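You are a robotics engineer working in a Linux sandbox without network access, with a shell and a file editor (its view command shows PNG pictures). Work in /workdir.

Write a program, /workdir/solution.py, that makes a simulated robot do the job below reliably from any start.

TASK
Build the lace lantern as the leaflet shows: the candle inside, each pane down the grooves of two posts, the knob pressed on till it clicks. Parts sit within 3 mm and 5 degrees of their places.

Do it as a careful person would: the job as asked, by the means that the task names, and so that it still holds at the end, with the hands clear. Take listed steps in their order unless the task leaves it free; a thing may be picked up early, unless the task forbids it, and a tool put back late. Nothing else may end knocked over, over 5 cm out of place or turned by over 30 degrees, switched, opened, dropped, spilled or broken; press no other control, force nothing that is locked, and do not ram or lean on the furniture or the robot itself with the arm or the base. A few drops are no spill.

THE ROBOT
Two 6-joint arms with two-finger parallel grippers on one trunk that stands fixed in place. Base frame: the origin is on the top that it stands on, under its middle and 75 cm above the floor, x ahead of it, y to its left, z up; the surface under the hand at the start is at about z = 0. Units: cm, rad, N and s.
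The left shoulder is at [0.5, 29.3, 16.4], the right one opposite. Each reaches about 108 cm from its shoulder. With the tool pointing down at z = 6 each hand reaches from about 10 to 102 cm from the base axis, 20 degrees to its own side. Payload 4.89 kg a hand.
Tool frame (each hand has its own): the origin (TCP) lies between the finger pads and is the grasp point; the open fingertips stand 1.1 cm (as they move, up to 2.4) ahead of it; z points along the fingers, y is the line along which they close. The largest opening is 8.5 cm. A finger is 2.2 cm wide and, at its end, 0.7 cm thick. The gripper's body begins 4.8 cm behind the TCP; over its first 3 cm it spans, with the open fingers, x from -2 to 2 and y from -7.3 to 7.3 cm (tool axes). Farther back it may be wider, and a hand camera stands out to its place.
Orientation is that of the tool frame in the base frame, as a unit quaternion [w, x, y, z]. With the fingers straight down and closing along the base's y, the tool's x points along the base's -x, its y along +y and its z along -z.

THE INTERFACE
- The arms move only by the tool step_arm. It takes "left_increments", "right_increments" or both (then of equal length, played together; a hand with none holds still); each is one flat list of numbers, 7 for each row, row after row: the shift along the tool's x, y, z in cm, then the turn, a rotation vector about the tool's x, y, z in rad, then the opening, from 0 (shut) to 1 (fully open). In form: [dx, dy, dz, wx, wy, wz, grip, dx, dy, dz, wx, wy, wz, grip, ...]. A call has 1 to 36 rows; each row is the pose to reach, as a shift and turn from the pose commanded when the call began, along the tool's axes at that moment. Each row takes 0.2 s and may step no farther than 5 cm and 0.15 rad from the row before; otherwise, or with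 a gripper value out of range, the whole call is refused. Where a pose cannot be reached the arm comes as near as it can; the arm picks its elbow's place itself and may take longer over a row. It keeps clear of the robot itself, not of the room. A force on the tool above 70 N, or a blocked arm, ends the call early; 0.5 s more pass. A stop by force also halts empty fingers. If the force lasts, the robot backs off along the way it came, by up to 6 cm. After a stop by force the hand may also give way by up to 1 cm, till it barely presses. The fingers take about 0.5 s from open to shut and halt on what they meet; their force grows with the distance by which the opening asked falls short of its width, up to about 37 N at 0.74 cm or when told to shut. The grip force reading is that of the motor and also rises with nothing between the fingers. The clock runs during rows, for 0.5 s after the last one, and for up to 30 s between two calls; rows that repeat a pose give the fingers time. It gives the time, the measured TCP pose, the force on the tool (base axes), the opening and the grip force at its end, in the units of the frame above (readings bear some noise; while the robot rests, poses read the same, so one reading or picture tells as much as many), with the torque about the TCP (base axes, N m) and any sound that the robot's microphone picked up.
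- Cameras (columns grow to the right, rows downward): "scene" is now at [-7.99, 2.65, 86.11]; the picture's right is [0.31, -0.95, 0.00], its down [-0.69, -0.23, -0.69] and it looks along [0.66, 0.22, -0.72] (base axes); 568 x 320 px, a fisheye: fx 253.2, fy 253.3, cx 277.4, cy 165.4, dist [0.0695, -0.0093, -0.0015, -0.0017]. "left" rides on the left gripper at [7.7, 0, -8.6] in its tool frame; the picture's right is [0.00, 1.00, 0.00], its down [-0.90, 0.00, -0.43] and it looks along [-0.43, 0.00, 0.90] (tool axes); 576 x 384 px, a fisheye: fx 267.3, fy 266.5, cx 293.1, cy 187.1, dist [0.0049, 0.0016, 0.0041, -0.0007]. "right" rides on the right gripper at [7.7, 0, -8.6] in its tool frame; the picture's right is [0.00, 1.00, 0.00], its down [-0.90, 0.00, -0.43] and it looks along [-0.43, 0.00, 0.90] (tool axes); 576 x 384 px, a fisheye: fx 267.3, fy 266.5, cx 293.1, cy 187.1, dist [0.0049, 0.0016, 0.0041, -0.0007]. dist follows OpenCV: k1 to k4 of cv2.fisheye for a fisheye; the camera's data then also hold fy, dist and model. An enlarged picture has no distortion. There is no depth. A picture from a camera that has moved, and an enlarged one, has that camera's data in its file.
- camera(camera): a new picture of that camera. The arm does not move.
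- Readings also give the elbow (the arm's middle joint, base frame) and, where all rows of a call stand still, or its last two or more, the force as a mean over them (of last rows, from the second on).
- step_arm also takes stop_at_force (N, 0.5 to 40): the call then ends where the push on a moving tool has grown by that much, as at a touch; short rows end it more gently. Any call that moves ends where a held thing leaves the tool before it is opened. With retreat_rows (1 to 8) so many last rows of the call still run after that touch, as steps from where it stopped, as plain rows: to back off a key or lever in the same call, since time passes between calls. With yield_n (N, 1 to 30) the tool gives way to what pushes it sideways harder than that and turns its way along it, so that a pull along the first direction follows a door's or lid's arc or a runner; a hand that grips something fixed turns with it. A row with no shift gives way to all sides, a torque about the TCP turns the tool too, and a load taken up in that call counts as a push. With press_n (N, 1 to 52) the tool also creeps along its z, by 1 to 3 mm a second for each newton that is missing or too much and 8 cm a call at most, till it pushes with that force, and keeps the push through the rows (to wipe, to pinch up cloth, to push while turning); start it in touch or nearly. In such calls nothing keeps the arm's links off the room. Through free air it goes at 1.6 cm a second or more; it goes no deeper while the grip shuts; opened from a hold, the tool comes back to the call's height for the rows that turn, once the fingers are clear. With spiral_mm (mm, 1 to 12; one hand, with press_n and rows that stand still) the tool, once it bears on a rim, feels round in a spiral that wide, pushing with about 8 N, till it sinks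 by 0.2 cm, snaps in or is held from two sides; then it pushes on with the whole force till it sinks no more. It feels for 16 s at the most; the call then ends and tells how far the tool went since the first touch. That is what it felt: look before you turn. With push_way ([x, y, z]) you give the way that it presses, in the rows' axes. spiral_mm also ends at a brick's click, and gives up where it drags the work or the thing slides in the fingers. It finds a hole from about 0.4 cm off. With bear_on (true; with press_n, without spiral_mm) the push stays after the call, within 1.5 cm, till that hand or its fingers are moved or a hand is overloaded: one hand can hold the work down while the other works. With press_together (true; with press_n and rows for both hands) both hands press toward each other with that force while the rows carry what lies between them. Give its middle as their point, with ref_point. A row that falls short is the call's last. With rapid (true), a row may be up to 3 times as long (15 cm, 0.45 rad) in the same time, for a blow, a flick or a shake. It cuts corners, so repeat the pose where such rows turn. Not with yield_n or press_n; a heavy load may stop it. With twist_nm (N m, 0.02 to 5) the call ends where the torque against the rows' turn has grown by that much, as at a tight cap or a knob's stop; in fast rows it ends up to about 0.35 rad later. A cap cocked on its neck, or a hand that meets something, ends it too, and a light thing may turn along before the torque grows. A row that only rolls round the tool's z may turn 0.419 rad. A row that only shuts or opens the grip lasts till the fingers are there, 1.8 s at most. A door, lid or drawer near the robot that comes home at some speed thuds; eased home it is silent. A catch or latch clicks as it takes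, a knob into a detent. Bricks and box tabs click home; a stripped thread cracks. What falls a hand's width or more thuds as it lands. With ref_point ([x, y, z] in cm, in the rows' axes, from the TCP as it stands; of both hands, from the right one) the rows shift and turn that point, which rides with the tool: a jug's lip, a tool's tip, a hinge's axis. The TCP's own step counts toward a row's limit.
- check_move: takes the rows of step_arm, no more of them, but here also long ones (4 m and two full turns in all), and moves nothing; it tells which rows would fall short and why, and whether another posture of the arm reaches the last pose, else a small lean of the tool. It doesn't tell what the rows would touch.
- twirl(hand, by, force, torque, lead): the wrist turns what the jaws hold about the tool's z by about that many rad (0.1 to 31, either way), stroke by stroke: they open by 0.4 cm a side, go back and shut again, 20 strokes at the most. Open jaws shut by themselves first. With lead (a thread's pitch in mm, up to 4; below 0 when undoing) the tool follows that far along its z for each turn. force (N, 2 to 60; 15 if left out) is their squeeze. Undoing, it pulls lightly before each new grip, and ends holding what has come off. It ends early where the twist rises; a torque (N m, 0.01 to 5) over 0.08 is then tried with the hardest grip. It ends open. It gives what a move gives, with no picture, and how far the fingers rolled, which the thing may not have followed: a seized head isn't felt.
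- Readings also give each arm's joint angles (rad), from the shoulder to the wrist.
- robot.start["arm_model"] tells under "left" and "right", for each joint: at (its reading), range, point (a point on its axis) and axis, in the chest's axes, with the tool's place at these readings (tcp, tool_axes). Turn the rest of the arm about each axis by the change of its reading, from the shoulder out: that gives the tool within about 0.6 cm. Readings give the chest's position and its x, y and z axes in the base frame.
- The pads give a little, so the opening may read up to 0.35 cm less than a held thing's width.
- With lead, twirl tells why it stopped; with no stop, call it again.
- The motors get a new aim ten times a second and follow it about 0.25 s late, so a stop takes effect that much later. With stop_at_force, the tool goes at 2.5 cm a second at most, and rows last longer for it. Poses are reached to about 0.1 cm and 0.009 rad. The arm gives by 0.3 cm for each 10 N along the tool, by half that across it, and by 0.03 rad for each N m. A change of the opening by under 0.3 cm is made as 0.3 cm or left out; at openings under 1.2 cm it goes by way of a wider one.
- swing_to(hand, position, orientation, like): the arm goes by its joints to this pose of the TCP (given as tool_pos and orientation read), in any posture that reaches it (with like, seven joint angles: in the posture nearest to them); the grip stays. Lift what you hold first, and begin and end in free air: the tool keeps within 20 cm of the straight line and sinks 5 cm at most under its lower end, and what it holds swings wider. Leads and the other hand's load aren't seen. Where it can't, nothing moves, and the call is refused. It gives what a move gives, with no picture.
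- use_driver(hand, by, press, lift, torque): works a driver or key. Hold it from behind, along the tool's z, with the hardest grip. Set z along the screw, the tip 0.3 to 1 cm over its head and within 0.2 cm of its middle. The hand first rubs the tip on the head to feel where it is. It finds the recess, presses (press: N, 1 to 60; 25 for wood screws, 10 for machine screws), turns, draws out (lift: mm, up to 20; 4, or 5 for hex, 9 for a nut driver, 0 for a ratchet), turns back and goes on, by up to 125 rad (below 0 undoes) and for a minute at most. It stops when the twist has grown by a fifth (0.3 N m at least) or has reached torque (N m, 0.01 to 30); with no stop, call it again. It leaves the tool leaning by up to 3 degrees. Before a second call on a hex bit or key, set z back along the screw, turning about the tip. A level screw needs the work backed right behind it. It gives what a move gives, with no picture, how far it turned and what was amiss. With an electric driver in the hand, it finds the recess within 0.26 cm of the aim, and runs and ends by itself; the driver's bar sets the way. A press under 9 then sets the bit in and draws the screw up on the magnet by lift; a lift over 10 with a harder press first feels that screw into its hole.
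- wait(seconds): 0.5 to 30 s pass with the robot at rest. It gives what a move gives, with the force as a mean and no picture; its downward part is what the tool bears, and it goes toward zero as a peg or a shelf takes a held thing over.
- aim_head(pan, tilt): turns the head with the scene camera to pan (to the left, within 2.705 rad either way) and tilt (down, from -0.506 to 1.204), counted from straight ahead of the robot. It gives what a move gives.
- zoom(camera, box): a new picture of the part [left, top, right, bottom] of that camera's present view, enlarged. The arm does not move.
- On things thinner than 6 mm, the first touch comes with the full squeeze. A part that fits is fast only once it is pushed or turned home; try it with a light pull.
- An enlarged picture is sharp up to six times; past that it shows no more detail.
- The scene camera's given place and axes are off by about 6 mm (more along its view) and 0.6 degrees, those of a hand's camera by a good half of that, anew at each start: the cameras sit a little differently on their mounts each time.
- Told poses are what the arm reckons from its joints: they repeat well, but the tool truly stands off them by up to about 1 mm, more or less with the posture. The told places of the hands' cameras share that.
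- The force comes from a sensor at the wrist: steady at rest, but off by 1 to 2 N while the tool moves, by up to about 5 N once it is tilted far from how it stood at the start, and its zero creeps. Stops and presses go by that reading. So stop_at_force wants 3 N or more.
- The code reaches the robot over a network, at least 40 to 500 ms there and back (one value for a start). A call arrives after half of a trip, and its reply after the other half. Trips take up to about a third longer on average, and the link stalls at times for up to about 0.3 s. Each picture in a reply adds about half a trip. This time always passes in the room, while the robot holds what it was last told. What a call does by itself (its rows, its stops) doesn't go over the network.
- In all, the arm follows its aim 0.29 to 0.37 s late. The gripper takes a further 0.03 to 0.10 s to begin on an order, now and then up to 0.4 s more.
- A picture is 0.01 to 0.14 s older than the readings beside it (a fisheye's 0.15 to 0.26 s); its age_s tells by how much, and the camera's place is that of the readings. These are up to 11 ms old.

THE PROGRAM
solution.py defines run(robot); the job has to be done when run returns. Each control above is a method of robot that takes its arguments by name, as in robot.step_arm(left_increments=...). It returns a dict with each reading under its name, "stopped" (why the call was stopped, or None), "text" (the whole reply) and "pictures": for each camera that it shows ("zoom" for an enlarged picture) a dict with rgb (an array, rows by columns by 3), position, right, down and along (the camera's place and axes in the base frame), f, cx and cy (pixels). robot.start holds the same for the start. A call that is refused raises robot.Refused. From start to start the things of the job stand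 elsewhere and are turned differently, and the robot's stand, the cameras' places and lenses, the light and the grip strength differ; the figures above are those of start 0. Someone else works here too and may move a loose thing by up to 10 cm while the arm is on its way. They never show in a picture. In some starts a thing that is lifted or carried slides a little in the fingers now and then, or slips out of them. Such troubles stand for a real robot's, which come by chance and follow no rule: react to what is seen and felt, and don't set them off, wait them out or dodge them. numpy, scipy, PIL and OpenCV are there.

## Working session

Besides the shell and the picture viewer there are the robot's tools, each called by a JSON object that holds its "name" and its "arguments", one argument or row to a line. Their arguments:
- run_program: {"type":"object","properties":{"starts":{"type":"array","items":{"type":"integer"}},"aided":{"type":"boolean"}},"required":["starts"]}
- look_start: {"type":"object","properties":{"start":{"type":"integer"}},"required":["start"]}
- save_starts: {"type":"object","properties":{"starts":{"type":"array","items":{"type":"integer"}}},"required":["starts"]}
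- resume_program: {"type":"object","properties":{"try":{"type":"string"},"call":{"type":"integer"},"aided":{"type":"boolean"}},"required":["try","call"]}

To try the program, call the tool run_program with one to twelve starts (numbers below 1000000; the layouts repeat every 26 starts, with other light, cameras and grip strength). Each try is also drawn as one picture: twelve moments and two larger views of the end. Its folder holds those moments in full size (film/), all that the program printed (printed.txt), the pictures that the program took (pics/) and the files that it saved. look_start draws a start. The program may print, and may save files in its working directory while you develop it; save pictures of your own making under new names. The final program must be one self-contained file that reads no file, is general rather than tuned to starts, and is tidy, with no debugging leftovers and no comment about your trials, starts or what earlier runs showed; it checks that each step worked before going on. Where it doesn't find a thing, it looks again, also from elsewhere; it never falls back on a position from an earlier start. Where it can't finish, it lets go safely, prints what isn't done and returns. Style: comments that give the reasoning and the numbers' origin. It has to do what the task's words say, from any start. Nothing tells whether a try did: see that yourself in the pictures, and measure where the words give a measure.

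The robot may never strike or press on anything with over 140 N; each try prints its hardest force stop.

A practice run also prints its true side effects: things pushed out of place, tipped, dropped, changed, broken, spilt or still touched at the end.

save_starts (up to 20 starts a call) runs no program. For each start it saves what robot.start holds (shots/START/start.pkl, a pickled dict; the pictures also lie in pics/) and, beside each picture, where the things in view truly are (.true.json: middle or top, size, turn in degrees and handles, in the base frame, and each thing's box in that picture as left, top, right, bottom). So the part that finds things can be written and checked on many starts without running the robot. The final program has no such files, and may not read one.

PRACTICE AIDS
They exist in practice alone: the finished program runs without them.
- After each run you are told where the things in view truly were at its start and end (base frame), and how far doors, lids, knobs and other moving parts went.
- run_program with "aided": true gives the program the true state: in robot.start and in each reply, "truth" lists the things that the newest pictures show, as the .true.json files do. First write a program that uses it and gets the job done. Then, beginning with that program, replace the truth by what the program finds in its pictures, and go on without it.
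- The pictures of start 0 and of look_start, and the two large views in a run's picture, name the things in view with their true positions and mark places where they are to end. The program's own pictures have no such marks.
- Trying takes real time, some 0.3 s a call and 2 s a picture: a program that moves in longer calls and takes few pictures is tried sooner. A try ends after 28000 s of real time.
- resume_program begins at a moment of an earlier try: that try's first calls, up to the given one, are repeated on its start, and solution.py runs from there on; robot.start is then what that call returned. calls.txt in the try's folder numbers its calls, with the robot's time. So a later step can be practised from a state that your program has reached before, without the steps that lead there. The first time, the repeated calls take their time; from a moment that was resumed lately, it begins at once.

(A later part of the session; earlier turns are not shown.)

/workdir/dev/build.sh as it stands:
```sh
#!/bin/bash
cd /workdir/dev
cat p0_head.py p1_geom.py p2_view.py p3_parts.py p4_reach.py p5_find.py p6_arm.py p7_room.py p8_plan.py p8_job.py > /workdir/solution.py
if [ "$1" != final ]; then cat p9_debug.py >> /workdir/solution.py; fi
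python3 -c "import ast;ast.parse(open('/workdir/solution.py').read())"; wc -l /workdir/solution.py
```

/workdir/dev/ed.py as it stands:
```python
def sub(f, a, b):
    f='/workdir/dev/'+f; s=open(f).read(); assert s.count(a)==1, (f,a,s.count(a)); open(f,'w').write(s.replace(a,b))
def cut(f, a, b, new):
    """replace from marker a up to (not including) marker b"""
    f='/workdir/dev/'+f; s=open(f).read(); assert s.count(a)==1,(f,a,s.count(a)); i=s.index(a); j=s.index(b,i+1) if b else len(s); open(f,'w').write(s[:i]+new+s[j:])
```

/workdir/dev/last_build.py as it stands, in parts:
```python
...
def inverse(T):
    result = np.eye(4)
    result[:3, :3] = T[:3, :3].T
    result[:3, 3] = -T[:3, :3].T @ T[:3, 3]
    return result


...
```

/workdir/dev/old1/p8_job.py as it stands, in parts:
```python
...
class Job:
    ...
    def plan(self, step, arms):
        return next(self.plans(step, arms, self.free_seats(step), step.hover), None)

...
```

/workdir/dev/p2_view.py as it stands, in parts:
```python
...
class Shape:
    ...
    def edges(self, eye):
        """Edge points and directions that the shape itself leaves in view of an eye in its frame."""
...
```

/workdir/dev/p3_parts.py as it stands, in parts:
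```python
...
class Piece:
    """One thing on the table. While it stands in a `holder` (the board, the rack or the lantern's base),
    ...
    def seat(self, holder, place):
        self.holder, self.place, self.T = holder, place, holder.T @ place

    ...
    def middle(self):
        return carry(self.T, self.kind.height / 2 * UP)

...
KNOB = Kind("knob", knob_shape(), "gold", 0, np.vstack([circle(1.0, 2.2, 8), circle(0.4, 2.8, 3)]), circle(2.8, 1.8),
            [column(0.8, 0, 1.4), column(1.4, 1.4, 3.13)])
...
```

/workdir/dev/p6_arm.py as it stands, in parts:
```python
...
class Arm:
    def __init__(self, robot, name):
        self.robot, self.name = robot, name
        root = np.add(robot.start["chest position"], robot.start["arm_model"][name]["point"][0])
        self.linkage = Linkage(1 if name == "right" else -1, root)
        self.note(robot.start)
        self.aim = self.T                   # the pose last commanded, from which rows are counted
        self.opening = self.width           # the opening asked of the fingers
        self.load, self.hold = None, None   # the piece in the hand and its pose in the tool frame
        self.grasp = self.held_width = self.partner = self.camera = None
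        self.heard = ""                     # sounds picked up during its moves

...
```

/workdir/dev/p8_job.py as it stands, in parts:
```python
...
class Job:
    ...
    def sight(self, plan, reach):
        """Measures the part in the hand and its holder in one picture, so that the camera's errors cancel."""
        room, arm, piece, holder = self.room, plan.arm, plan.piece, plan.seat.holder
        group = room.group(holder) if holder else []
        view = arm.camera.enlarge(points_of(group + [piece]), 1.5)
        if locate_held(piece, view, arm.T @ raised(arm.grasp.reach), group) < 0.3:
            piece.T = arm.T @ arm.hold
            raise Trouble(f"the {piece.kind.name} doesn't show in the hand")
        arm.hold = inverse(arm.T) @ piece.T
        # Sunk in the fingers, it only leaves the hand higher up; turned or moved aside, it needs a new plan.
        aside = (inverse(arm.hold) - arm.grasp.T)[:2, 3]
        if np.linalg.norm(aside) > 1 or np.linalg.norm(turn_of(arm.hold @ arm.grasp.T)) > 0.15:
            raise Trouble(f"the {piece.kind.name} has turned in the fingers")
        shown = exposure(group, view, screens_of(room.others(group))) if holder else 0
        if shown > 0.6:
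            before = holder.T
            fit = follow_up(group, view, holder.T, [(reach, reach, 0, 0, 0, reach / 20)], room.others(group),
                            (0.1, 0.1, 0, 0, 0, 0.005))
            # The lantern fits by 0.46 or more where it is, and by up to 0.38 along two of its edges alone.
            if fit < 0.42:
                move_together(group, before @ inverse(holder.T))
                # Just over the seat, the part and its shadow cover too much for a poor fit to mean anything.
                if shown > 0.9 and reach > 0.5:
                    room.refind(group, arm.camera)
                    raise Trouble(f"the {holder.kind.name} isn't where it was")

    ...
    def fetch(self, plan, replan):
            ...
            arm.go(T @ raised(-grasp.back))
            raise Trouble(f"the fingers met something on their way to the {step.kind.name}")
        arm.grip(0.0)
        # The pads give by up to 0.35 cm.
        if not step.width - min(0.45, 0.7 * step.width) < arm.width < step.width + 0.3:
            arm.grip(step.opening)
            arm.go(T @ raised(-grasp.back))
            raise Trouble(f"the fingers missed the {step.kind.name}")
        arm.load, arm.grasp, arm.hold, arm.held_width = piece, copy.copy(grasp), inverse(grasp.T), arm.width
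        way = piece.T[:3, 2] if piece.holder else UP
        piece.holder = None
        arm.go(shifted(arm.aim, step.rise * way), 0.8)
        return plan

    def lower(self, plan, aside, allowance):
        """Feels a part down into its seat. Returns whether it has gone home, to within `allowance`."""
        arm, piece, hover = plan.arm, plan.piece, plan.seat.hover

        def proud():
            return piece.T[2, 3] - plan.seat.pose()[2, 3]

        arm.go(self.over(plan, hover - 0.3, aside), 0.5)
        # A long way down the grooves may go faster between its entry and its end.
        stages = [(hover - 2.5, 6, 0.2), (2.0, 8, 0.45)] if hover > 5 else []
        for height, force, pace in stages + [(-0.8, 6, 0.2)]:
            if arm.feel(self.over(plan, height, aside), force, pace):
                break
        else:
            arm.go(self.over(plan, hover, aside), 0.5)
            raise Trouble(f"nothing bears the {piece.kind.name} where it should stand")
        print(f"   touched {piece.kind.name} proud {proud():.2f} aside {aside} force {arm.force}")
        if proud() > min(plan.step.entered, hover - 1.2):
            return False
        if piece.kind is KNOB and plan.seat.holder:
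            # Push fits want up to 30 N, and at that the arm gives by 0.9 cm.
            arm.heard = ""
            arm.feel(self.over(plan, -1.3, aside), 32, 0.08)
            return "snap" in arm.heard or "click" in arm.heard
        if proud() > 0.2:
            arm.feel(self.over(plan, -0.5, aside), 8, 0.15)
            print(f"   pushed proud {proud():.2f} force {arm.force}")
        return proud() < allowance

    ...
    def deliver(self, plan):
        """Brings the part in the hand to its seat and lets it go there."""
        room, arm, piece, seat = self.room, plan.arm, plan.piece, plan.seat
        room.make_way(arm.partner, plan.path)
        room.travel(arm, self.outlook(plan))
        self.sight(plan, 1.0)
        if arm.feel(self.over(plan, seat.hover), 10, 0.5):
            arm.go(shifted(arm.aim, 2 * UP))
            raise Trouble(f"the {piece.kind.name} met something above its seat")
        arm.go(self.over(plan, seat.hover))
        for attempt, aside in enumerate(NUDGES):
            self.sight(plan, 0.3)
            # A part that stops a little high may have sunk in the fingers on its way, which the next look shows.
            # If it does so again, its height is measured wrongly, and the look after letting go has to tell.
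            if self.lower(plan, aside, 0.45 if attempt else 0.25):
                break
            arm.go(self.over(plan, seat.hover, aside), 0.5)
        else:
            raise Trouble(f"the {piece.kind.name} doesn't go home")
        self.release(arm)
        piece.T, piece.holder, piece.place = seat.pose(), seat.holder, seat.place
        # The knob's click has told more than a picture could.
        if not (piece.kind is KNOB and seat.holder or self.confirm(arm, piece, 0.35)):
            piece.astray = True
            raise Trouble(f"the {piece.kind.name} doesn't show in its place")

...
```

```bash
cd /workdir/dev; cat > e1.py <<'E'
from ed import *
sub('p8_job.py','''        arm.hold = inverse(arm.T) @ piece.T
        # Sunk in''','''        # Nothing pushes a part up into the hand, so a fit that says so has caught on other edges.
        if piece.middle()[2] > Piece(piece.kind, arm.T @ arm.first_hold).middle()[2] + 0.8:
            piece.T = arm.T @ arm.hold
        arm.hold = inverse(arm.T) @ piece.T
        # Sunk in''')
sub('p8_job.py','''        arm.load, arm.grasp, arm.hold, arm.held_width = piece, copy.copy(grasp), inverse(grasp.T), arm.width
''','''        arm.load, arm.grasp, arm.held_width = piece, copy.copy(grasp), arm.width
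        arm.hold = arm.first_hold = inverse(grasp.T)
''')
sub('p6_arm.py','''        self.grasp = self.held_width = self.partner = self.camera = None
''','''        self.grasp = self.first_hold = self.held_width = self.partner = self.camera = None
''')
sub('p8_job.py','''    def lower(self, plan, aside, allowance):
        """Feels a part down into its seat. Returns whether it has gone home, to within `allowance`."""''','''    def lower(self, plan, aside, strict):
        """Feels a part down into its seat. Returns whether it has come to a stop in its guide;
        if `strict`, that also has to be at the expected height."""''')
sub('p8_job.py','''        if proud() > min(plan.step.entered, hover - 1.2):
            return False
        if piece.kind is KNOB and plan.seat.holder:
''','''        if not plan.seat.holder:
            return True
        if proud() > min(plan.step.entered, hover - 1.2):
            return False
        if piece.kind is KNOB:
''')
sub('p8_job.py','return proud() < allowance','return not strict or proud() < 0.25')
sub('p8_job.py','self.lower(plan, aside, 0.45 if attempt else 0.25)','self.lower(plan, aside, strict=attempt == 0)')
E
python3 e1.py; cat /tmp/hp.txt; grep -A14 "left the fingers" ../runs/029_start78/log.txt | cut -c1-150; ./build.sh
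```

```text
028_start65 190 true -0.77 [ 0.04 -0.02  0.71  0.04 -0.01  0.69]
029_start74 159 true -0.71 [0.69 0.01 0.69 0.68 0.01 0.69]
029_start75 164 true -1.31 [ 0.07 -0.11  0.59  0.05 -0.08  0.63]
029_start75 210 true -0.75 [ 0.04 -0.02  0.65  0.05 -0.02  0.66]
029_start78 190 true -0.59 [ 0.07 -0.04  0.65  0.07 -0.03  0.66]
  41.9 c45 Trying again: the cup left the fingers.
  45.3 c50    seek cup close 1 fit 0.00 [21.42 34.81 0.54 yaw -172.6 tilt 16.8] False
  50.1 c54    seek cup close 2 fit 0.69 [21.86 34.80 1.99 yaw -84.7 tilt 9.3] [21.56 34.84 0.05 yaw 20.3 tilt 0.2]
  50.1 c54 SOUGHT cup [21.56 34.84 0.05 yaw -36.1 tilt 0.2] true tilt 0 middle [21.55 34.84  0.9 ] looks 4
  50.1 c54   sought#26
  50.1 c54   sought#27
  50.1 c54 STATE cup
  50.1 c54 fetch cup right [21.86 34.61 2.88 yaw 143.9 tilt 14.3]
  56.4 c59   anding#28 p36 cupx1 fit 0.82 col 0.45 d [0.09 0.05 0.09] [-0. -0. -0.] -> [21.66 34.82 0.09 yaw -36.1 tilt 0.0]
  60.2 c64   anding#29 p37 cupx1 fit 0.76 col 0.71 d [-0.01 -0.02  0.07] [-0. -0. -0.] -> [21.64 34.82 0.07 yaw -36.1 tilt 0.0]
  66.5 c68 deliver cup right to base width 4.71 [30.20 -5.21 4.53 yaw 121.1 tilt 14.3]
  72.1 c73   e_held#30 p38 cupx1 fit 0.69 col 0.88 d [ 0.03 -0.   -0.01] [ 0. -1.  0.] -> [29.98 -4.84 6.12 yaw -59.0 tilt 0.3]
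  72.1 c73   low_up#31 p38 basex1 fit 0.79 col 0.88 d [-0.04 -0.04  0.  ] [0. 0. 0.] -> [29.99 -4.94 0.00 yaw 31.1 tilt 0.0]
  75.7 c76   e_held#32 p39 cupx1 fit 0.64 col 0.88 d [ 0.01 -0.01 -0.02] [1. 2. 0.] -> [30.00 -4.90 3.19 yaw -58.9 tilt 0.3]
  75.7 c76   low_up#33 p39 basex1 fit 0.76 col 0.71 d [ 0.01 -0.02  0.  ] [ 0.  0. -0.] -> [30.00 -4.95 0.00 yaw 31.1 tilt 0.0]
2529 /workdir/solution.py
```

{"name": "run_program", "arguments": {
  "starts": [73,84,83,85,86,87,88,89,90,91,92,93]
}}

```text
start 73: the program ran to its end; ended at 522 s after 347 calls; force stops 0; side effects: none; picture: runs/030_start73/film.png
truly, at the start (base frame, cm): lantern base middle [14.6, -6.6, 1.1], turned -42.0 degrees; candle cup middle [23.6, 32.2, 0.9], turned -124.0 degrees; flameless candle middle [8.3, 8.1, 3.2], turned 36.0 degrees; corner post middle [17.1, 18.8, 8.0], turned -93.0 degrees; lace pane middle [25.9, -24.2, 6.6], turned -58.0 degrees; corner post middle [23.0, 18.5, 8.0], turned -3.0 degrees; lace pane middle [29.7, -21.8, 6.6], turned -58.0 degrees; corner post middle [16.7, 12.9, 8.0], turned -93.0 degrees; lace pane middle [33.5, -19.4, 6.6], turned -58.0 degrees; corner post middle [22.7, 12.5, 8.0], turned 177.0 degrees; lace pane middle [37.3, -17.0, 6.6], turned -58.0 degrees; top frame middle [37.4, 9.5, 0.6], turned -62.0 degrees; lantern roof middle [48.4, -25.2, 3.5], turned -51.0 degrees; roof knob middle [30.9, -4.3, 1.6], turned 104.0 degrees; leaflet middle [61.3, 1.8, 13.3], turned -79.0 degrees; pane rack middle [31.6, -20.6, 1.5], turned -58.0 degrees
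truly, at the end (base frame, cm): lantern base middle [14.6, -6.6, 1.1], turned -42.0 degrees; candle cup middle [14.6, -6.5, 2.5], turned -74.0 degrees; flameless candle middle [14.5, -6.6, 5.6], turned 23.0 degrees; corner post middle [7.2, -6.9, 8.0], turned -42.0 degrees; lace pane middle [10.7, -3.1, 8.2], turned 48.0 degrees; corner post middle [14.9, -13.9, 8.0], turned 48.0 degrees; lace pane middle [18.4, -10.0, 8.2], turned -132.0 degrees; corner post middle [14.2, 0.8, 8.0], turned -132.0 degrees; lace pane middle [18.0, -2.7, 8.2], turned -42.0 degrees; corner post middle [21.9, -6.2, 8.0], turned 138.0 degrees; lace pane middle [11.1, -10.4, 8.2], turned -42.0 degrees; top frame middle [14.6, -6.6, 14.8], turned -42.0 degrees; lantern roof middle [14.6, -6.6, 18.1], turned -42.0 degrees; roof knob middle [14.6, -6.6, 22.2], turned 122.0 degrees; pane rack middle [31.6, -20.6, 1.5], turned -58.0 degrees; post board middle [19.9, 15.7, 1.1], turned -93.0 degrees
Trying again: the cup isn't where it was.
The lantern is built, and the knob has clicked.
END real 446 cpu 53 pics 101

start 84: the program ran to its end; ended at 623 s after 422 calls; force stops 0; side effects: none; picture: runs/030_start84/film.png
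truly, at the start (base frame, cm): lantern base middle [17.1, -19.0, 1.1], turned -3.0 degrees; candle cup middle [9.3, 3.8, 0.9], turned 158.0 degrees; flameless candle middle [45.8, 26.7, 3.2], turned 77.0 degrees; corner post middle [23.4, 4.3, 8.0], turned -67.0 degrees; lace pane middle [31.5, -34.3, 6.6], turned -46.0 degrees; corner post middle [28.9, 6.7, 8.0], turned 23.0 degrees; lace pane middle [34.7, -31.1, 6.6], turned -46.0 degrees; corner post middle [25.7, -1.2, 8.0], turned -67.0 degrees; lace pane middle [38.0, -28.0, 6.6], turned -46.0 degrees; corner post middle [31.3, 1.2, 8.0], turned -157.0 degrees; lace pane middle [41.2, -24.9, 6.6], turned -46.0 degrees; top frame middle [39.5, 9.6, 0.6], turned -75.0 degrees; lantern roof middle [30.1, -59.0, 3.5], turned -42.0 degrees; roof knob middle [33.9, -46.0, 1.6], turned 24.0 degrees; leaflet middle [61.5, -9.4, 13.3], turned -87.0 degrees; post board middle [27.3, 2.7, 1.1], turned -67.0 degrees
truly, at the end (base frame, cm): lantern base middle [17.1, -19.0, 1.1], turned -3.0 degrees; corner post middle [22.1, -24.4, 8.0], turned 87.0 degrees; corner post middle [11.7, -24.0, 8.0], turned -3.0 degrees; lace pane middle [17.4, -13.9, 8.2], turned -2.0 degrees; corner post middle [12.2, -13.6, 8.0], turned -92.0 degrees; lace pane middle [22.4, -19.3, 8.2], turned -92.0 degrees; corner post middle [22.6, -14.1, 8.0], turned 178.0 degrees; lace pane middle [12.0, -18.8, 8.2], turned -92.0 degrees; top frame middle [17.2, -19.0, 14.8], turned -92.0 degrees; lantern roof middle [17.2, -19.0, 18.1], turned -2.0 degrees; roof knob middle [29.0, -41.3, 1.4], turned 48.0 degrees; leaflet middle [61.5, -9.4, 13.3], turned -87.0 degrees; pane rack middle [36.4, -29.6, 1.5], turned -46.0 degrees
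Stopped: can't find the knob.
Not built in: knob.
END real 506 cpu 68 pics 144

start 83: the program ran to its end; ended at 481 s after 320 calls; force stops 0; side effects: none; picture: runs/030_start83/film.png
truly, at the start (base frame, cm): lantern base middle [34.1, -14.8, 1.1], turned -79.0 degrees; candle cup middle [11.5, 19.9, 0.9], turned 119.0 degrees; flameless candle middle [13.9, -7.1, 3.2], turned 17.0 degrees; corner post middle [22.3, 5.6, 8.0], turned -76.0 degrees; lace pane middle [32.6, -40.1, 6.6], turned -66.0 degrees; corner post middle [28.1, 7.0, 8.0], turned 14.0 degrees; lace pane middle [36.7, -38.2, 6.6], turned -66.0 degrees; corner post middle [23.7, -0.2, 8.0], turned -76.0 degrees; lace pane middle [40.8, -36.4, 6.6], turned -66.0 degrees; corner post middle [29.6, 1.2, 8.0], turned -166.0 degrees; lace pane middle [44.9, -34.5, 6.6], turned -66.0 degrees; top frame middle [41.7, 6.0, 0.6], turned -79.0 degrees; lantern roof middle [55.2, -49.9, 3.5], turned 58.0 degrees; roof knob middle [38.5, -52.0, 1.6], turned -124.0 degrees; pane rack middle [38.8, -37.3, 1.5], turned -66.0 degrees; leaflet middle [62.0, -9.5, 13.3], turned -77.0 degrees
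truly, at the end (base frame, cm): lantern base middle [34.1, -14.8, 1.1], turned -79.0 degrees; candle cup middle [34.0, -14.9, 2.5], turned 65.0 degrees; flameless candle middle [34.0, -14.9, 5.6], turned -7.0 degrees; corner post middle [40.2, -18.9, 8.0], turned 101.0 degrees; lace pane middle [28.9, -15.8, 8.2], turned -79.0 degrees; corner post middle [30.0, -20.9, 8.0], turned 11.0 degrees; lace pane middle [39.1, -13.8, 8.2], turned -79.0 degrees; corner post middle [28.0, -10.7, 8.0], turned -79.0 degrees; lace pane middle [35.1, -19.9, 8.2], turned 11.0 degrees; corner post middle [38.2, -8.7, 8.0], turned -170.0 degrees; lace pane middle [33.1, -9.6, 8.2], turned 11.0 degrees; top frame middle [34.1, -14.7, 14.8], turned -79.0 degrees; lantern roof middle [34.1, -14.8, 18.1], turned 101.0 degrees; roof knob middle [34.1, -14.8, 22.2], turned -53.0 degrees; leaflet middle [62.0, -9.5, 13.3], turned -77.0 degrees; post board middle [26.0, 3.4, 1.1], turned -76.0 degrees
The lantern is built, and the knob has clicked.
END real 415 cpu 51 pics 92

start 85: the program ran to its end; ended at 478 s after 330 calls; force stops 0; side effects: none; picture: runs/030_start85/film.png
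truly, at the start (base frame, cm): lantern base middle [30.5, -4.2, 1.1], turned -79.0 degrees; candle cup middle [16.8, 29.5, 0.9], turned 104.0 degrees; flameless candle middle [13.3, -10.3, 3.2], turned 18.0 degrees; corner post middle [18.9, 16.1, 8.0], turned -59.0 degrees; lace pane middle [27.7, -25.4, 6.6], turned -76.0 degrees; corner post middle [24.1, 19.2, 8.0], turned 31.0 degrees; lace pane middle [32.1, -24.3, 6.6], turned -76.0 degrees; corner post middle [22.0, 11.0, 8.0], turned -59.0 degrees; lace pane middle [36.5, -23.2, 6.6], turned -76.0 degrees; corner post middle [27.2, 14.1, 8.0], turned -149.0 degrees; lace pane middle [40.8, -22.1, 6.6], turned -76.0 degrees; top frame middle [36.5, 30.2, 0.6], turned -110.0 degrees; lantern roof middle [39.3, -44.1, 3.5], turned -144.0 degrees; roof knob middle [8.9, -22.4, 1.6], turned -167.0 degrees; leaflet middle [59.9, 0.8, 13.3], turned -74.0 degrees; pane rack middle [34.3, -23.8, 1.5], turned -76.0 degrees
truly, at the end (base frame, cm): lantern base middle [30.5, -4.2, 1.1], turned -79.0 degrees; candle cup middle [30.5, -4.2, 2.5], turned 85.0 degrees; flameless candle middle [30.4, -4.2, 5.6], turned -1.0 degrees; corner post middle [36.6, -8.4, 8.0], turned 101.0 degrees; lace pane middle [31.5, -9.3, 8.2], turned 11.0 degrees; corner post middle [26.4, -10.3, 8.0], turned 10.0 degrees; lace pane middle [29.5, 0.8, 8.2], turned 11.0 degrees; corner post middle [24.4, -0.1, 8.0], turned -79.0 degrees; lace pane middle [25.5, -5.2, 8.2], turned -79.0 degrees; corner post middle [34.6, 1.9, 8.0], turned -169.0 degrees; lace pane middle [35.6, -3.2, 8.2], turned -79.0 degrees; top frame middle [30.5, -4.3, 14.8], turned -169.0 degrees; lantern roof middle [30.5, -4.2, 18.1], turned -79.0 degrees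; roof knob middle [30.5, -4.2, 22.2], turned -126.0 degrees; leaflet middle [59.9, 0.8, 13.3], turned -74.0 degrees; pane rack middle [34.4, -23.7, 1.5], turned -76.0 degrees
The lantern is built, and the knob has clicked.
END real 414 cpu 52 pics 93

start 86: the program ran to its end; ended at 455 s after 317 calls; force stops 0; side effects: none; picture: runs/030_start86/film.png
truly, at the start (base frame, cm): lantern base middle [19.6, -19.0, 1.1], turned 117.0 degrees; candle cup middle [26.4, 21.0, 0.9], turned 163.0 degrees; flameless candle middle [12.2, 9.7, 3.2], turned 70.0 degrees; corner post middle [25.0, 3.5, 8.0], turned -77.0 degrees; lace pane middle [29.2, -31.5, 6.6], turned -89.0 degrees; corner post middle [30.8, 4.8, 8.0], turned 13.0 degrees; lace pane middle [33.7, -31.4, 6.6], turned -89.0 degrees; corner post middle [26.3, -2.4, 8.0], turned -77.0 degrees; lace pane middle [38.2, -31.3, 6.6], turned -89.0 degrees; corner post middle [32.1, -1.1, 8.0], turned -167.0 degrees; lace pane middle [42.7, -31.3, 6.6], turned -89.0 degrees; top frame middle [41.7, 6.0, 0.6], turned -79.0 degrees; lantern roof middle [42.5, -52.4, 3.5], turned -82.0 degrees; roof knob middle [27.6, -41.9, 1.6], turned -76.0 degrees; leaflet middle [62.7, -13.5, 13.3], turned -84.0 degrees; post board middle [28.6, 1.2, 1.1], turned -77.0 degrees
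truly, at the end (base frame, cm): lantern base middle [19.6, -19.0, 1.1], turned 117.0 degrees; candle cup middle [19.5, -19.1, 2.5], turned 130.0 degrees; flameless candle middle [19.5, -19.1, 5.6], turned 67.0 degrees; corner post middle [26.6, -21.3, 8.0], turned 118.0 degrees; lace pane middle [24.2, -16.7, 8.2], turned -63.0 degrees; corner post middle [17.3, -26.1, 8.0], turned 27.0 degrees; lace pane middle [15.0, -21.5, 8.2], turned -62.0 degrees; corner post middle [12.6, -16.8, 8.0], turned -63.0 degrees; lace pane middle [17.2, -14.4, 8.2], turned -153.0 degrees; corner post middle [21.8, -12.1, 8.0], turned -152.0 degrees; lace pane middle [21.9, -23.7, 8.2], turned -153.0 degrees; top frame middle [19.6, -19.1, 14.8], turned -63.0 degrees; lantern roof middle [19.6, -19.1, 18.1], turned -153.0 degrees; roof knob middle [19.6, -19.1, 22.2], turned -79.0 degrees; pane rack middle [36.0, -31.4, 1.5], turned -89.0 degrees; post board middle [28.5, 1.2, 1.1], turned -77.0 degrees
The lantern is built, and the knob has clicked.
END real 393 cpu 48 pics 89

start 87: the program ran to its end; ended at 544 s after 352 calls; force stops 0; side effects: none; picture: runs/030_start87/film.png
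truly, at the start (base frame, cm): lantern base middle [30.5, -11.3, 1.1], turned -79.0 degrees; candle cup middle [25.9, 33.9, 0.9], turned -158.0 degrees; flameless candle middle [7.9, 27.5, 3.2], turned -157.0 degrees; corner post middle [15.1, 9.2, 8.0], turned -81.0 degrees; lace pane middle [24.0, -37.5, 6.6], turned -57.0 degrees; corner post middle [21.0, 10.1, 8.0], turned 9.0 degrees; lace pane middle [27.8, -35.1, 6.6], turned -57.0 degrees; corner post middle [16.0, 3.3, 8.0], turned -81.0 degrees; lace pane middle [31.5, -32.6, 6.6], turned -57.0 degrees; corner post middle [21.9, 4.2, 8.0], turned -171.0 degrees; lace pane middle [35.3, -30.2, 6.6], turned -57.0 degrees; top frame middle [39.4, 21.7, 0.6], turned 31.0 degrees; lantern roof middle [43.6, -42.5, 3.5], turned 70.0 degrees; roof knob middle [19.7, -48.0, 1.6], turned -13.0 degrees; leaflet middle [53.5, -8.8, 13.3], turned -88.0 degrees; pane rack middle [29.6, -33.9, 1.5], turned -57.0 degrees
truly, at the end (base frame, cm): lantern base middle [30.5, -11.3, 1.1], turned -79.0 degrees; candle cup middle [30.6, -11.3, 2.5], turned -179.0 degrees; flameless candle middle [30.6, -11.2, 5.6], turned 154.0 degrees; corner post middle [36.6, -15.4, 8.0], turned 101.0 degrees; lace pane middle [31.5, -16.3, 8.2], turned 11.0 degrees; corner post middle [26.4, -17.4, 8.0], turned 11.0 degrees; lace pane middle [25.4, -12.3, 8.2], turned -79.0 degrees; corner post middle [24.4, -7.2, 8.0], turned -79.0 degrees; lace pane middle [35.6, -10.3, 8.2], turned -79.0 degrees; corner post middle [34.6, -5.2, 8.0], turned -168.0 degrees; lace pane middle [29.5, -6.1, 8.2], turned 11.0 degrees; top frame middle [30.6, -11.3, 14.8], turned 11.0 degrees; lantern roof middle [30.6, -11.3, 18.1], turned 101.0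 degrees; roof knob middle [30.6, -11.3, 22.2], turned 58.0 degrees; leaflet middle [53.5, -8.8, 13.3], turned -88.0 degrees; post board middle [18.6, 6.7, 1.1], turned -81.0 degrees
The lantern is built, and the knob has clicked.
END real 437 cpu 54 pics 95

start 88: the program ran to its end; ended at 457 s after 319 calls; force stops 0; side effects: none; picture: runs/030_start88/film.png
truly, at the start (base frame, cm): lantern base middle [30.5, -4.2, 1.1], turned -79.0 degrees; candle cup middle [19.0, 28.9, 0.9], turned -175.0 degrees; flameless candle middle [41.5, 34.0, 3.2], turned 111.0 degrees; corner post middle [12.2, 13.3, 8.0], turned -46.0 degrees; lace pane middle [17.1, -24.5, 6.6], turned -60.0 degrees; corner post middle [16.5, 17.5, 8.0], turned 44.0 degrees; lace pane middle [21.0, -22.3, 6.6], turned -60.0 degrees; corner post middle [16.4, 9.0, 8.0], turned -46.0 degrees; lace pane middle [24.9, -20.0, 6.6], turned -60.0 degrees; corner post middle [20.7, 13.2, 8.0], turned -136.0 degrees; lace pane middle [28.8, -17.7, 6.6], turned -60.0 degrees; top frame middle [38.2, 16.6, 0.6], turned -79.0 degrees; lantern roof middle [37.3, -42.4, 3.5], turned 120.0 degrees; roof knob middle [43.5, -22.1, 1.6], turned 140.0 degrees; leaflet middle [59.0, 4.8, 13.3], turned -84.0 degrees; pane rack middle [22.8, -21.3, 1.5], turned -60.0 degrees
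truly, at the end (base frame, cm): lantern base middle [30.5, -4.2, 1.1], turned -79.0 degrees; candle cup middle [30.5, -4.2, 2.5], turned 165.0 degrees; flameless candle middle [30.4, -4.1, 5.6], turned 92.0 degrees; corner post middle [36.6, -8.3, 8.0], turned 101.0 degrees; lace pane middle [31.6, -9.3, 8.2], turned 11.0 degrees; corner post middle [26.4, -10.3, 8.0], turned 11.0 degrees; lace pane middle [29.6, 0.9, 8.2], turned 11.0 degrees; corner post middle [24.4, -0.1, 8.0], turned -79.0 degrees; lace pane middle [25.5, -5.3, 8.2], turned -79.0 degrees; corner post middle [34.7, 1.9, 8.0], turned -169.0 degrees; lace pane middle [35.7, -3.3, 8.2], turned -79.0 degrees; top frame middle [30.6, -4.3, 14.8], turned -79.0 degrees; lantern roof middle [30.6, -4.2, 18.1], turned -169.0 degrees; roof knob middle [30.6, -4.2, 22.2], turned -179.0 degrees; pane rack middle [22.9, -21.3, 1.5], turned -60.0 degrees; leaflet middle [59.0, 4.8, 13.3], turned -84.0 degrees
The lantern is built, and the knob has clicked.
END real 407 cpu 51 pics 89

start 89: the program ran to its end; ended at 440 s after 321 calls; force stops 0; side effects: none; picture: runs/030_start89/film.png
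truly, at the start (base frame, cm): lantern base middle [27.0, -7.8, 1.1], turned -79.0 degrees; candle cup middle [17.9, 34.8, 0.9], turned -159.0 degrees; flameless candle middle [43.3, 29.6, 3.2], turned -10.0 degrees; corner post middle [14.8, 16.6, 8.0], turned -90.0 degrees; lace pane middle [14.8, -24.7, 6.6], turned -102.0 degrees; corner post middle [20.8, 16.6, 8.0], turned 0.0 degrees; lace pane middle [19.2, -25.7, 6.6], turned -102.0 degrees; corner post middle [14.8, 10.6, 8.0], turned -90.0 degrees; lace pane middle [23.6, -26.7, 6.6], turned -102.0 degrees; corner post middle [20.8, 10.6, 8.0], turned 180.0 degrees; lace pane middle [28.0, -27.7, 6.6], turned -102.0 degrees; top frame middle [34.6, 13.1, 0.6], turned -79.0 degrees; lantern roof middle [38.7, -34.5, 3.5], turned -138.0 degrees; roof knob middle [25.6, -38.7, 1.6], turned 76.0 degrees; leaflet middle [57.1, -1.6, 13.3], turned -77.0 degrees; pane rack middle [21.2, -26.1, 1.5], turned -102.0 degrees
truly, at the end (base frame, cm): lantern base middle [27.0, -7.8, 1.1], turned -79.0 degrees; candle cup middle [26.9, -7.7, 2.5], turned -178.0 degrees; flameless candle middle [26.9, -7.8, 5.6], turned -30.0 degrees; corner post middle [33.1, -11.9, 8.0], turned 102.0 degrees; lace pane middle [27.9, -12.8, 8.2], turned -169.0 degrees; corner post middle [22.9, -13.9, 8.0], turned 11.0 degrees; lace pane middle [26.0, -2.7, 8.2], turned -169.0 degrees; corner post middle [20.9, -3.6, 8.0], turned -79.0 degrees; lace pane middle [21.9, -8.7, 8.2], turned -79.0 degrees; corner post middle [31.1, -1.7, 8.0], turned -169.0 degrees; lace pane middle [32.0, -6.8, 8.2], turned -79.0 degrees; top frame middle [26.9, -7.8, 14.8], turned -79.0 degrees; lantern roof middle [27.0, -7.8, 18.1], turned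 -169.0 degrees; roof knob middle [27.0, -7.8, 22.2], turned 87.0 degrees; leaflet middle [57.1, -1.6, 13.3], turned -77.0 degrees; pane rack middle [21.3, -26.2, 1.5], turned -103.0 degrees
The lantern is built, and the knob has clicked.
END real 393 cpu 50 pics 89

start 90: the program ran to its end; ended at 574 s after 318 calls; force stops 0; side effects: none; picture: runs/030_start90/film.png
truly, at the start (base frame, cm): lantern base middle [13.7, -10.7, 1.1], turned 41.0 degrees; candle cup middle [29.9, 30.0, 0.9], turned -146.0 degrees; flameless candle middle [7.1, 24.0, 3.2], turned -151.0 degrees; corner post middle [17.3, 10.4, 8.0], turned -68.0 degrees; lace pane middle [30.7, -28.7, 6.6], turned -42.0 degrees; corner post middle [22.9, 12.7, 8.0], turned 22.0 degrees; lace pane middle [33.7, -25.4, 6.6], turned -42.0 degrees; corner post middle [19.6, 4.9, 8.0], turned -68.0 degrees; lace pane middle [36.7, -22.0, 6.6], turned -42.0 degrees; corner post middle [25.1, 7.1, 8.0], turned -158.0 degrees; lace pane middle [39.7, -18.7, 6.6], turned -42.0 degrees; top frame middle [38.5, 2.0, 0.6], turned -77.0 degrees; lantern roof middle [41.4, -43.9, 3.5], turned -80.0 degrees; roof knob middle [49.6, -32.4, 1.6], turned -95.0 degrees; leaflet middle [60.3, -4.8, 13.3], turned -78.0 degrees; pane rack middle [35.2, -23.7, 1.5], turned -42.0 degrees
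truly, at the end (base frame, cm): lantern base middle [13.7, -10.7, 1.1], turned 41.0 degrees; candle cup middle [13.7, -10.7, 2.5], turned 136.0 degrees; corner post middle [6.3, -10.3, 8.0], turned -49.0 degrees; lace pane middle [9.7, -14.3, 8.2], turned -49.0 degrees; corner post middle [13.2, -18.1, 8.0], turned 41.0 degrees; lace pane middle [10.2, -6.9, 8.2], turned -139.0 degrees; corner post middle [21.0, -11.2, 8.0], turned 131.0 degrees; lace pane middle [17.6, -7.4, 8.2], turned -49.0 degrees; corner post middle [14.1, -3.4, 8.0], turned -139.0 degrees; lace pane middle [17.1, -14.6, 8.2], turned -139.0 degrees; top frame middle [13.6, -10.8, 14.8], turned -139.0 degrees; lantern roof middle [13.7, -10.8, 18.1], turned -139.0 degrees; roof knob middle [13.7, -10.8, 22.2], turned -113.0 degrees; post board middle [21.2, 8.8, 1.1], turned -68.0 degrees
The lantern is built, and the knob has clicked.
END real 428 cpu 49 pics 94

start 91: the program ran to its end; ended at 499 s after 353 calls; force stops 0; side effects: none; picture: runs/030_start91/film.png
truly, at the start (base frame, cm): lantern base middle [30.5, 2.8, 1.1], turned -79.0 degrees; candle cup middle [18.3, 32.6, 0.9], turned -80.0 degrees; flameless candle middle [49.4, 42.6, 3.2], turned 179.0 degrees; corner post middle [13.6, 18.9, 8.0], turned -98.0 degrees; lace pane middle [29.8, -24.8, 6.6], turned -48.0 degrees; corner post middle [19.5, 18.1, 8.0], turned -8.0 degrees; lace pane middle [33.1, -21.8, 6.6], turned -48.0 degrees; corner post middle [12.7, 13.0, 8.0], turned -98.0 degrees; lace pane middle [36.5, -18.8, 6.6], turned -48.0 degrees; corner post middle [18.7, 12.1, 8.0], turned 172.0 degrees; lace pane middle [39.8, -15.7, 6.6], turned -48.0 degrees; top frame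 middle [38.2, 23.7, 0.6], turned -79.0 degrees; lantern roof middle [23.2, -38.4, 3.5], turned -178.0 degrees; roof knob middle [35.4, -32.1, 1.6], turned -103.0 degrees; leaflet middle [58.1, 5.2, 13.3], turned -81.0 degrees; pane rack middle [34.8, -20.3, 1.5], turned -48.0 degrees
truly, at the end (base frame, cm): lantern base middle [30.5, 2.8, 1.1], turned -79.0 degrees; candle cup middle [30.5, 2.9, 2.5], turned -99.0 degrees; flameless candle middle [30.4, 2.8, 5.6], turned 102.0 degrees; lace pane middle [35.6, 3.8, 8.2], turned -79.0 degrees; corner post middle [26.4, -3.2, 8.0], turned 11.0 degrees; lace pane middle [31.5, -2.3, 8.2], turned 11.0 degrees; corner post middle [24.4, 7.0, 8.0], turned -79.0 degrees; lace pane middle [29.5, 8.0, 8.2], turned 11.0 degrees; lace pane middle [25.3, 1.9, 8.2], turned -79.0 degrees; top frame middle [30.5, 2.9, 14.8], turned -79.0 degrees; lantern roof middle [30.6, 2.8, 18.1], turned -79.0 degrees; roof knob middle [30.6, 2.8, 22.2], turned -62.0 degrees; leaflet middle [58.5, 5.1, 13.3], turned -82.0 degrees; post board middle [16.1, 15.6, 1.1], turned -98.0 degrees; pane rack middle [34.8, -20.2, 1.5], turned -48.0 degrees
Trying again: the candle isn't where it was.
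Trying again: the fingers met something on their way to the frame.
The lantern is built, and the knob has clicked.
END real 416 cpu 52 pics 100

start 92: the program ran to its end; ended at 453 s after 319 calls; force stops 0; side effects: none; picture: runs/030_start92/film.png
truly, at the start (base frame, cm): lantern base middle [30.5, -11.3, 1.1], turned -79.0 degrees; candle cup middle [34.1, 30.9, 0.9], turned 179.0 degrees; flameless candle middle [9.2, 15.6, 3.2], turned 80.0 degrees; corner post middle [14.8, 8.4, 8.0], turned -83.0 degrees; lace pane middle [32.9, -26.6, 6.6], turned -95.0 degrees; corner post middle [20.8, 9.2, 8.0], turned 7.0 degrees; lace pane middle [37.4, -26.9, 6.6], turned -95.0 degrees; corner post middle [15.6, 2.5, 8.0], turned -83.0 degrees; lace pane middle [41.9, -27.3, 6.6], turned -95.0 degrees; corner post middle [21.5, 3.3, 8.0], turned -173.0 degrees; lace pane middle [46.4, -27.6, 6.6], turned -95.0 degrees; top frame middle [38.2, 9.6, 0.6], turned -79.0 degrees; lantern roof middle [44.6, -47.1, 3.5], turned -134.0 degrees; roof knob middle [25.5, -35.4, 1.6], turned -151.0 degrees; leaflet middle [59.7, -1.7, 13.3], turned -73.0 degrees; pane rack middle [39.7, -27.1, 1.5], turned -95.0 degrees
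truly, at the end (base frame, cm): lantern base middle [30.5, -11.3, 1.1], turned -79.0 degrees; candle cup middle [30.5, -11.3, 2.5], turned 161.0 degrees; corner post middle [24.4, -7.2, 8.0], turned -79.0 degrees; lace pane middle [31.6, -16.5, 8.2], turned 11.0 degrees; corner post middle [26.4, -17.4, 8.0], turned 11.0 degrees; lace pane middle [29.5, -6.2, 8.2], turned 11.0 degrees; corner post middle [36.7, -15.4, 8.0], turned 101.0 degrees; lace pane middle [35.6, -10.3, 8.2], turned -79.0 degrees; corner post middle [34.7, -5.2, 8.0], turned -169.0 degrees; lace pane middle [25.4, -12.3, 8.2], turned -79.0 degrees; top frame middle [30.5, -11.3, 14.8], turned -79.0 degrees; lantern roof middle [30.6, -11.3, 18.1], turned -79.0 degrees; roof knob middle [30.6, -11.3, 22.2], turned -118.0 degrees; leaflet middle [42.6, 90.9, 13.3], turned -79.0 degrees; leaflet middle [59.7, -1.7, 13.3], turned -73.0 degrees; pane rack middle [39.6, -27.1, 1.5], turned -95.0 degrees
The lantern is built, and the knob has clicked.
END real 403 cpu 51 pics 91

start 93: the program ran to its end; ended at 529 s after 318 calls; force stops 0; side effects: none; picture: runs/030_start93/film.png
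truly, at the start (base frame, cm): lantern base middle [16.1, -13.9, 1.1], turned -41.0 degrees; candle cup middle [14.5, 2.7, 0.9], turned -80.0 degrees; flameless candle middle [38.3, 38.5, 3.2], turned -74.0 degrees; corner post middle [17.5, 16.6, 8.0], turned -63.0 degrees; lace pane middle [30.6, -26.6, 6.6], turned -84.0 degrees; corner post middle [22.9, 19.4, 8.0], turned 27.0 degrees; lace pane middle [35.0, -26.2, 6.6], turned -84.0 degrees; corner post middle [20.3, 11.3, 8.0], turned -63.0 degrees; lace pane middle [39.5, -25.7, 6.6], turned -84.0 degrees; corner post middle [25.6, 14.0, 8.0], turned -153.0 degrees; lace pane middle [44.0, -25.3, 6.6], turned -84.0 degrees; top frame middle [38.2, 16.6, 0.6], turned -79.0 degrees; lantern roof middle [59.9, -40.3, 3.5], turned -47.0 degrees; leaflet middle [60.2, -0.8, 13.3], turned -81.0 degrees; pane rack middle [37.3, -26.0, 1.5], turned -84.0 degrees; post board middle [21.6, 15.3, 1.1], turned -63.0 degrees
truly, at the end (base frame, cm): lantern base middle [16.1, -13.9, 1.1], turned -41.0 degrees; flameless candle middle [16.1, -13.9, 5.6], turned -144.0 degrees; corner post middle [8.8, -14.5, 8.0], turned -42.0 degrees; lace pane middle [20.2, -17.3, 8.2], turned -131.0 degrees; corner post middle [16.7, -21.3, 8.0], turned 49.0 degrees; lace pane middle [19.6, -10.0, 8.2], turned -41.0 degrees; corner post middle [15.6, -6.6, 8.0], turned -131.0 degrees; lace pane middle [12.8, -17.9, 8.2], turned -41.0 degrees; corner post middle [23.5, -13.4, 8.0], turned 139.0 degrees; lace pane middle [12.2, -10.5, 8.2], turned -131.0 degrees; top frame middle [16.2, -13.9, 14.8], turned -131.0 degrees; lantern roof middle [16.2, -14.0, 18.1], turned -131.0 degrees; roof knob middle [16.2, -14.0, 22.2],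 turned 28.0 degrees; pane rack middle [37.3, -26.0, 1.5], turned -84.0 degrees
The lantern is built, and the knob has clicked.
END real 409 cpu 48 pics 90
```

```bash
cd /workdir; ls; ls dev; wc -l dev/p*.py; ls runs | tail -15; cat runs/030_start84/printed.txt | tail -40
```

```text
dev
pics
runs
shots
solution.py
start0
L.sh
base.py
build.sh
cal0.pkl
col1.py
corners.pkl
e1.py
e2.py
e3.py
e4.py
ed.py
fing_fit.pkl
last_build.py
lib.py
meas1.py
meas2.py
meas3.py
meas4.py
meas5.py
meas6.py
mont.py
old1
old2
old3
old4
p0_head.py
p1_geom.py
p2_view.py
p3_parts.py
p4_reach.py
p5_find.py
p6_arm.py
p7_room.py
p8_job.py
p8_plan.py
p9_debug.py
panes.pkl
rp.py
slides.py
st.py
t_25.py
t_col.py
t_f0.py
t_f1.py
t_f2.py
t_hp.py
t_kin.py
t_off.py
t_pane0.py
t_pane1.py
t_pane2.py
t_plan.py
t_pn.py
t_rp.py
t_seed.py
t_self.py
t_sk.py
t_way.py
t_x.py
truth.py
util.py
x_fing.py
x_jam.py
x_plug.py
x_r.py
     1 dev/p0_head.py
    67 dev/p1_geom.py
   274 dev/p2_view.py
   257 dev/p3_parts.py
   240 dev/p4_reach.py
   433 dev/p5_find.py
   230 dev/p6_arm.py
   291 dev/p7_room.py
   356 dev/p8_job.py
   246 dev/p8_plan.py
   134 dev/p9_debug.py
  2529 total
029_start81
029_start82
029_start84
030_start73
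030_start83
030_start84
030_start85
030_start86
030_start87
030_start88
030_start89
030_start90
030_start91
030_start92
030_start93
Stopped: can't find the knob.
Not built in: knob.
END real 506 cpu 68 pics 144
```

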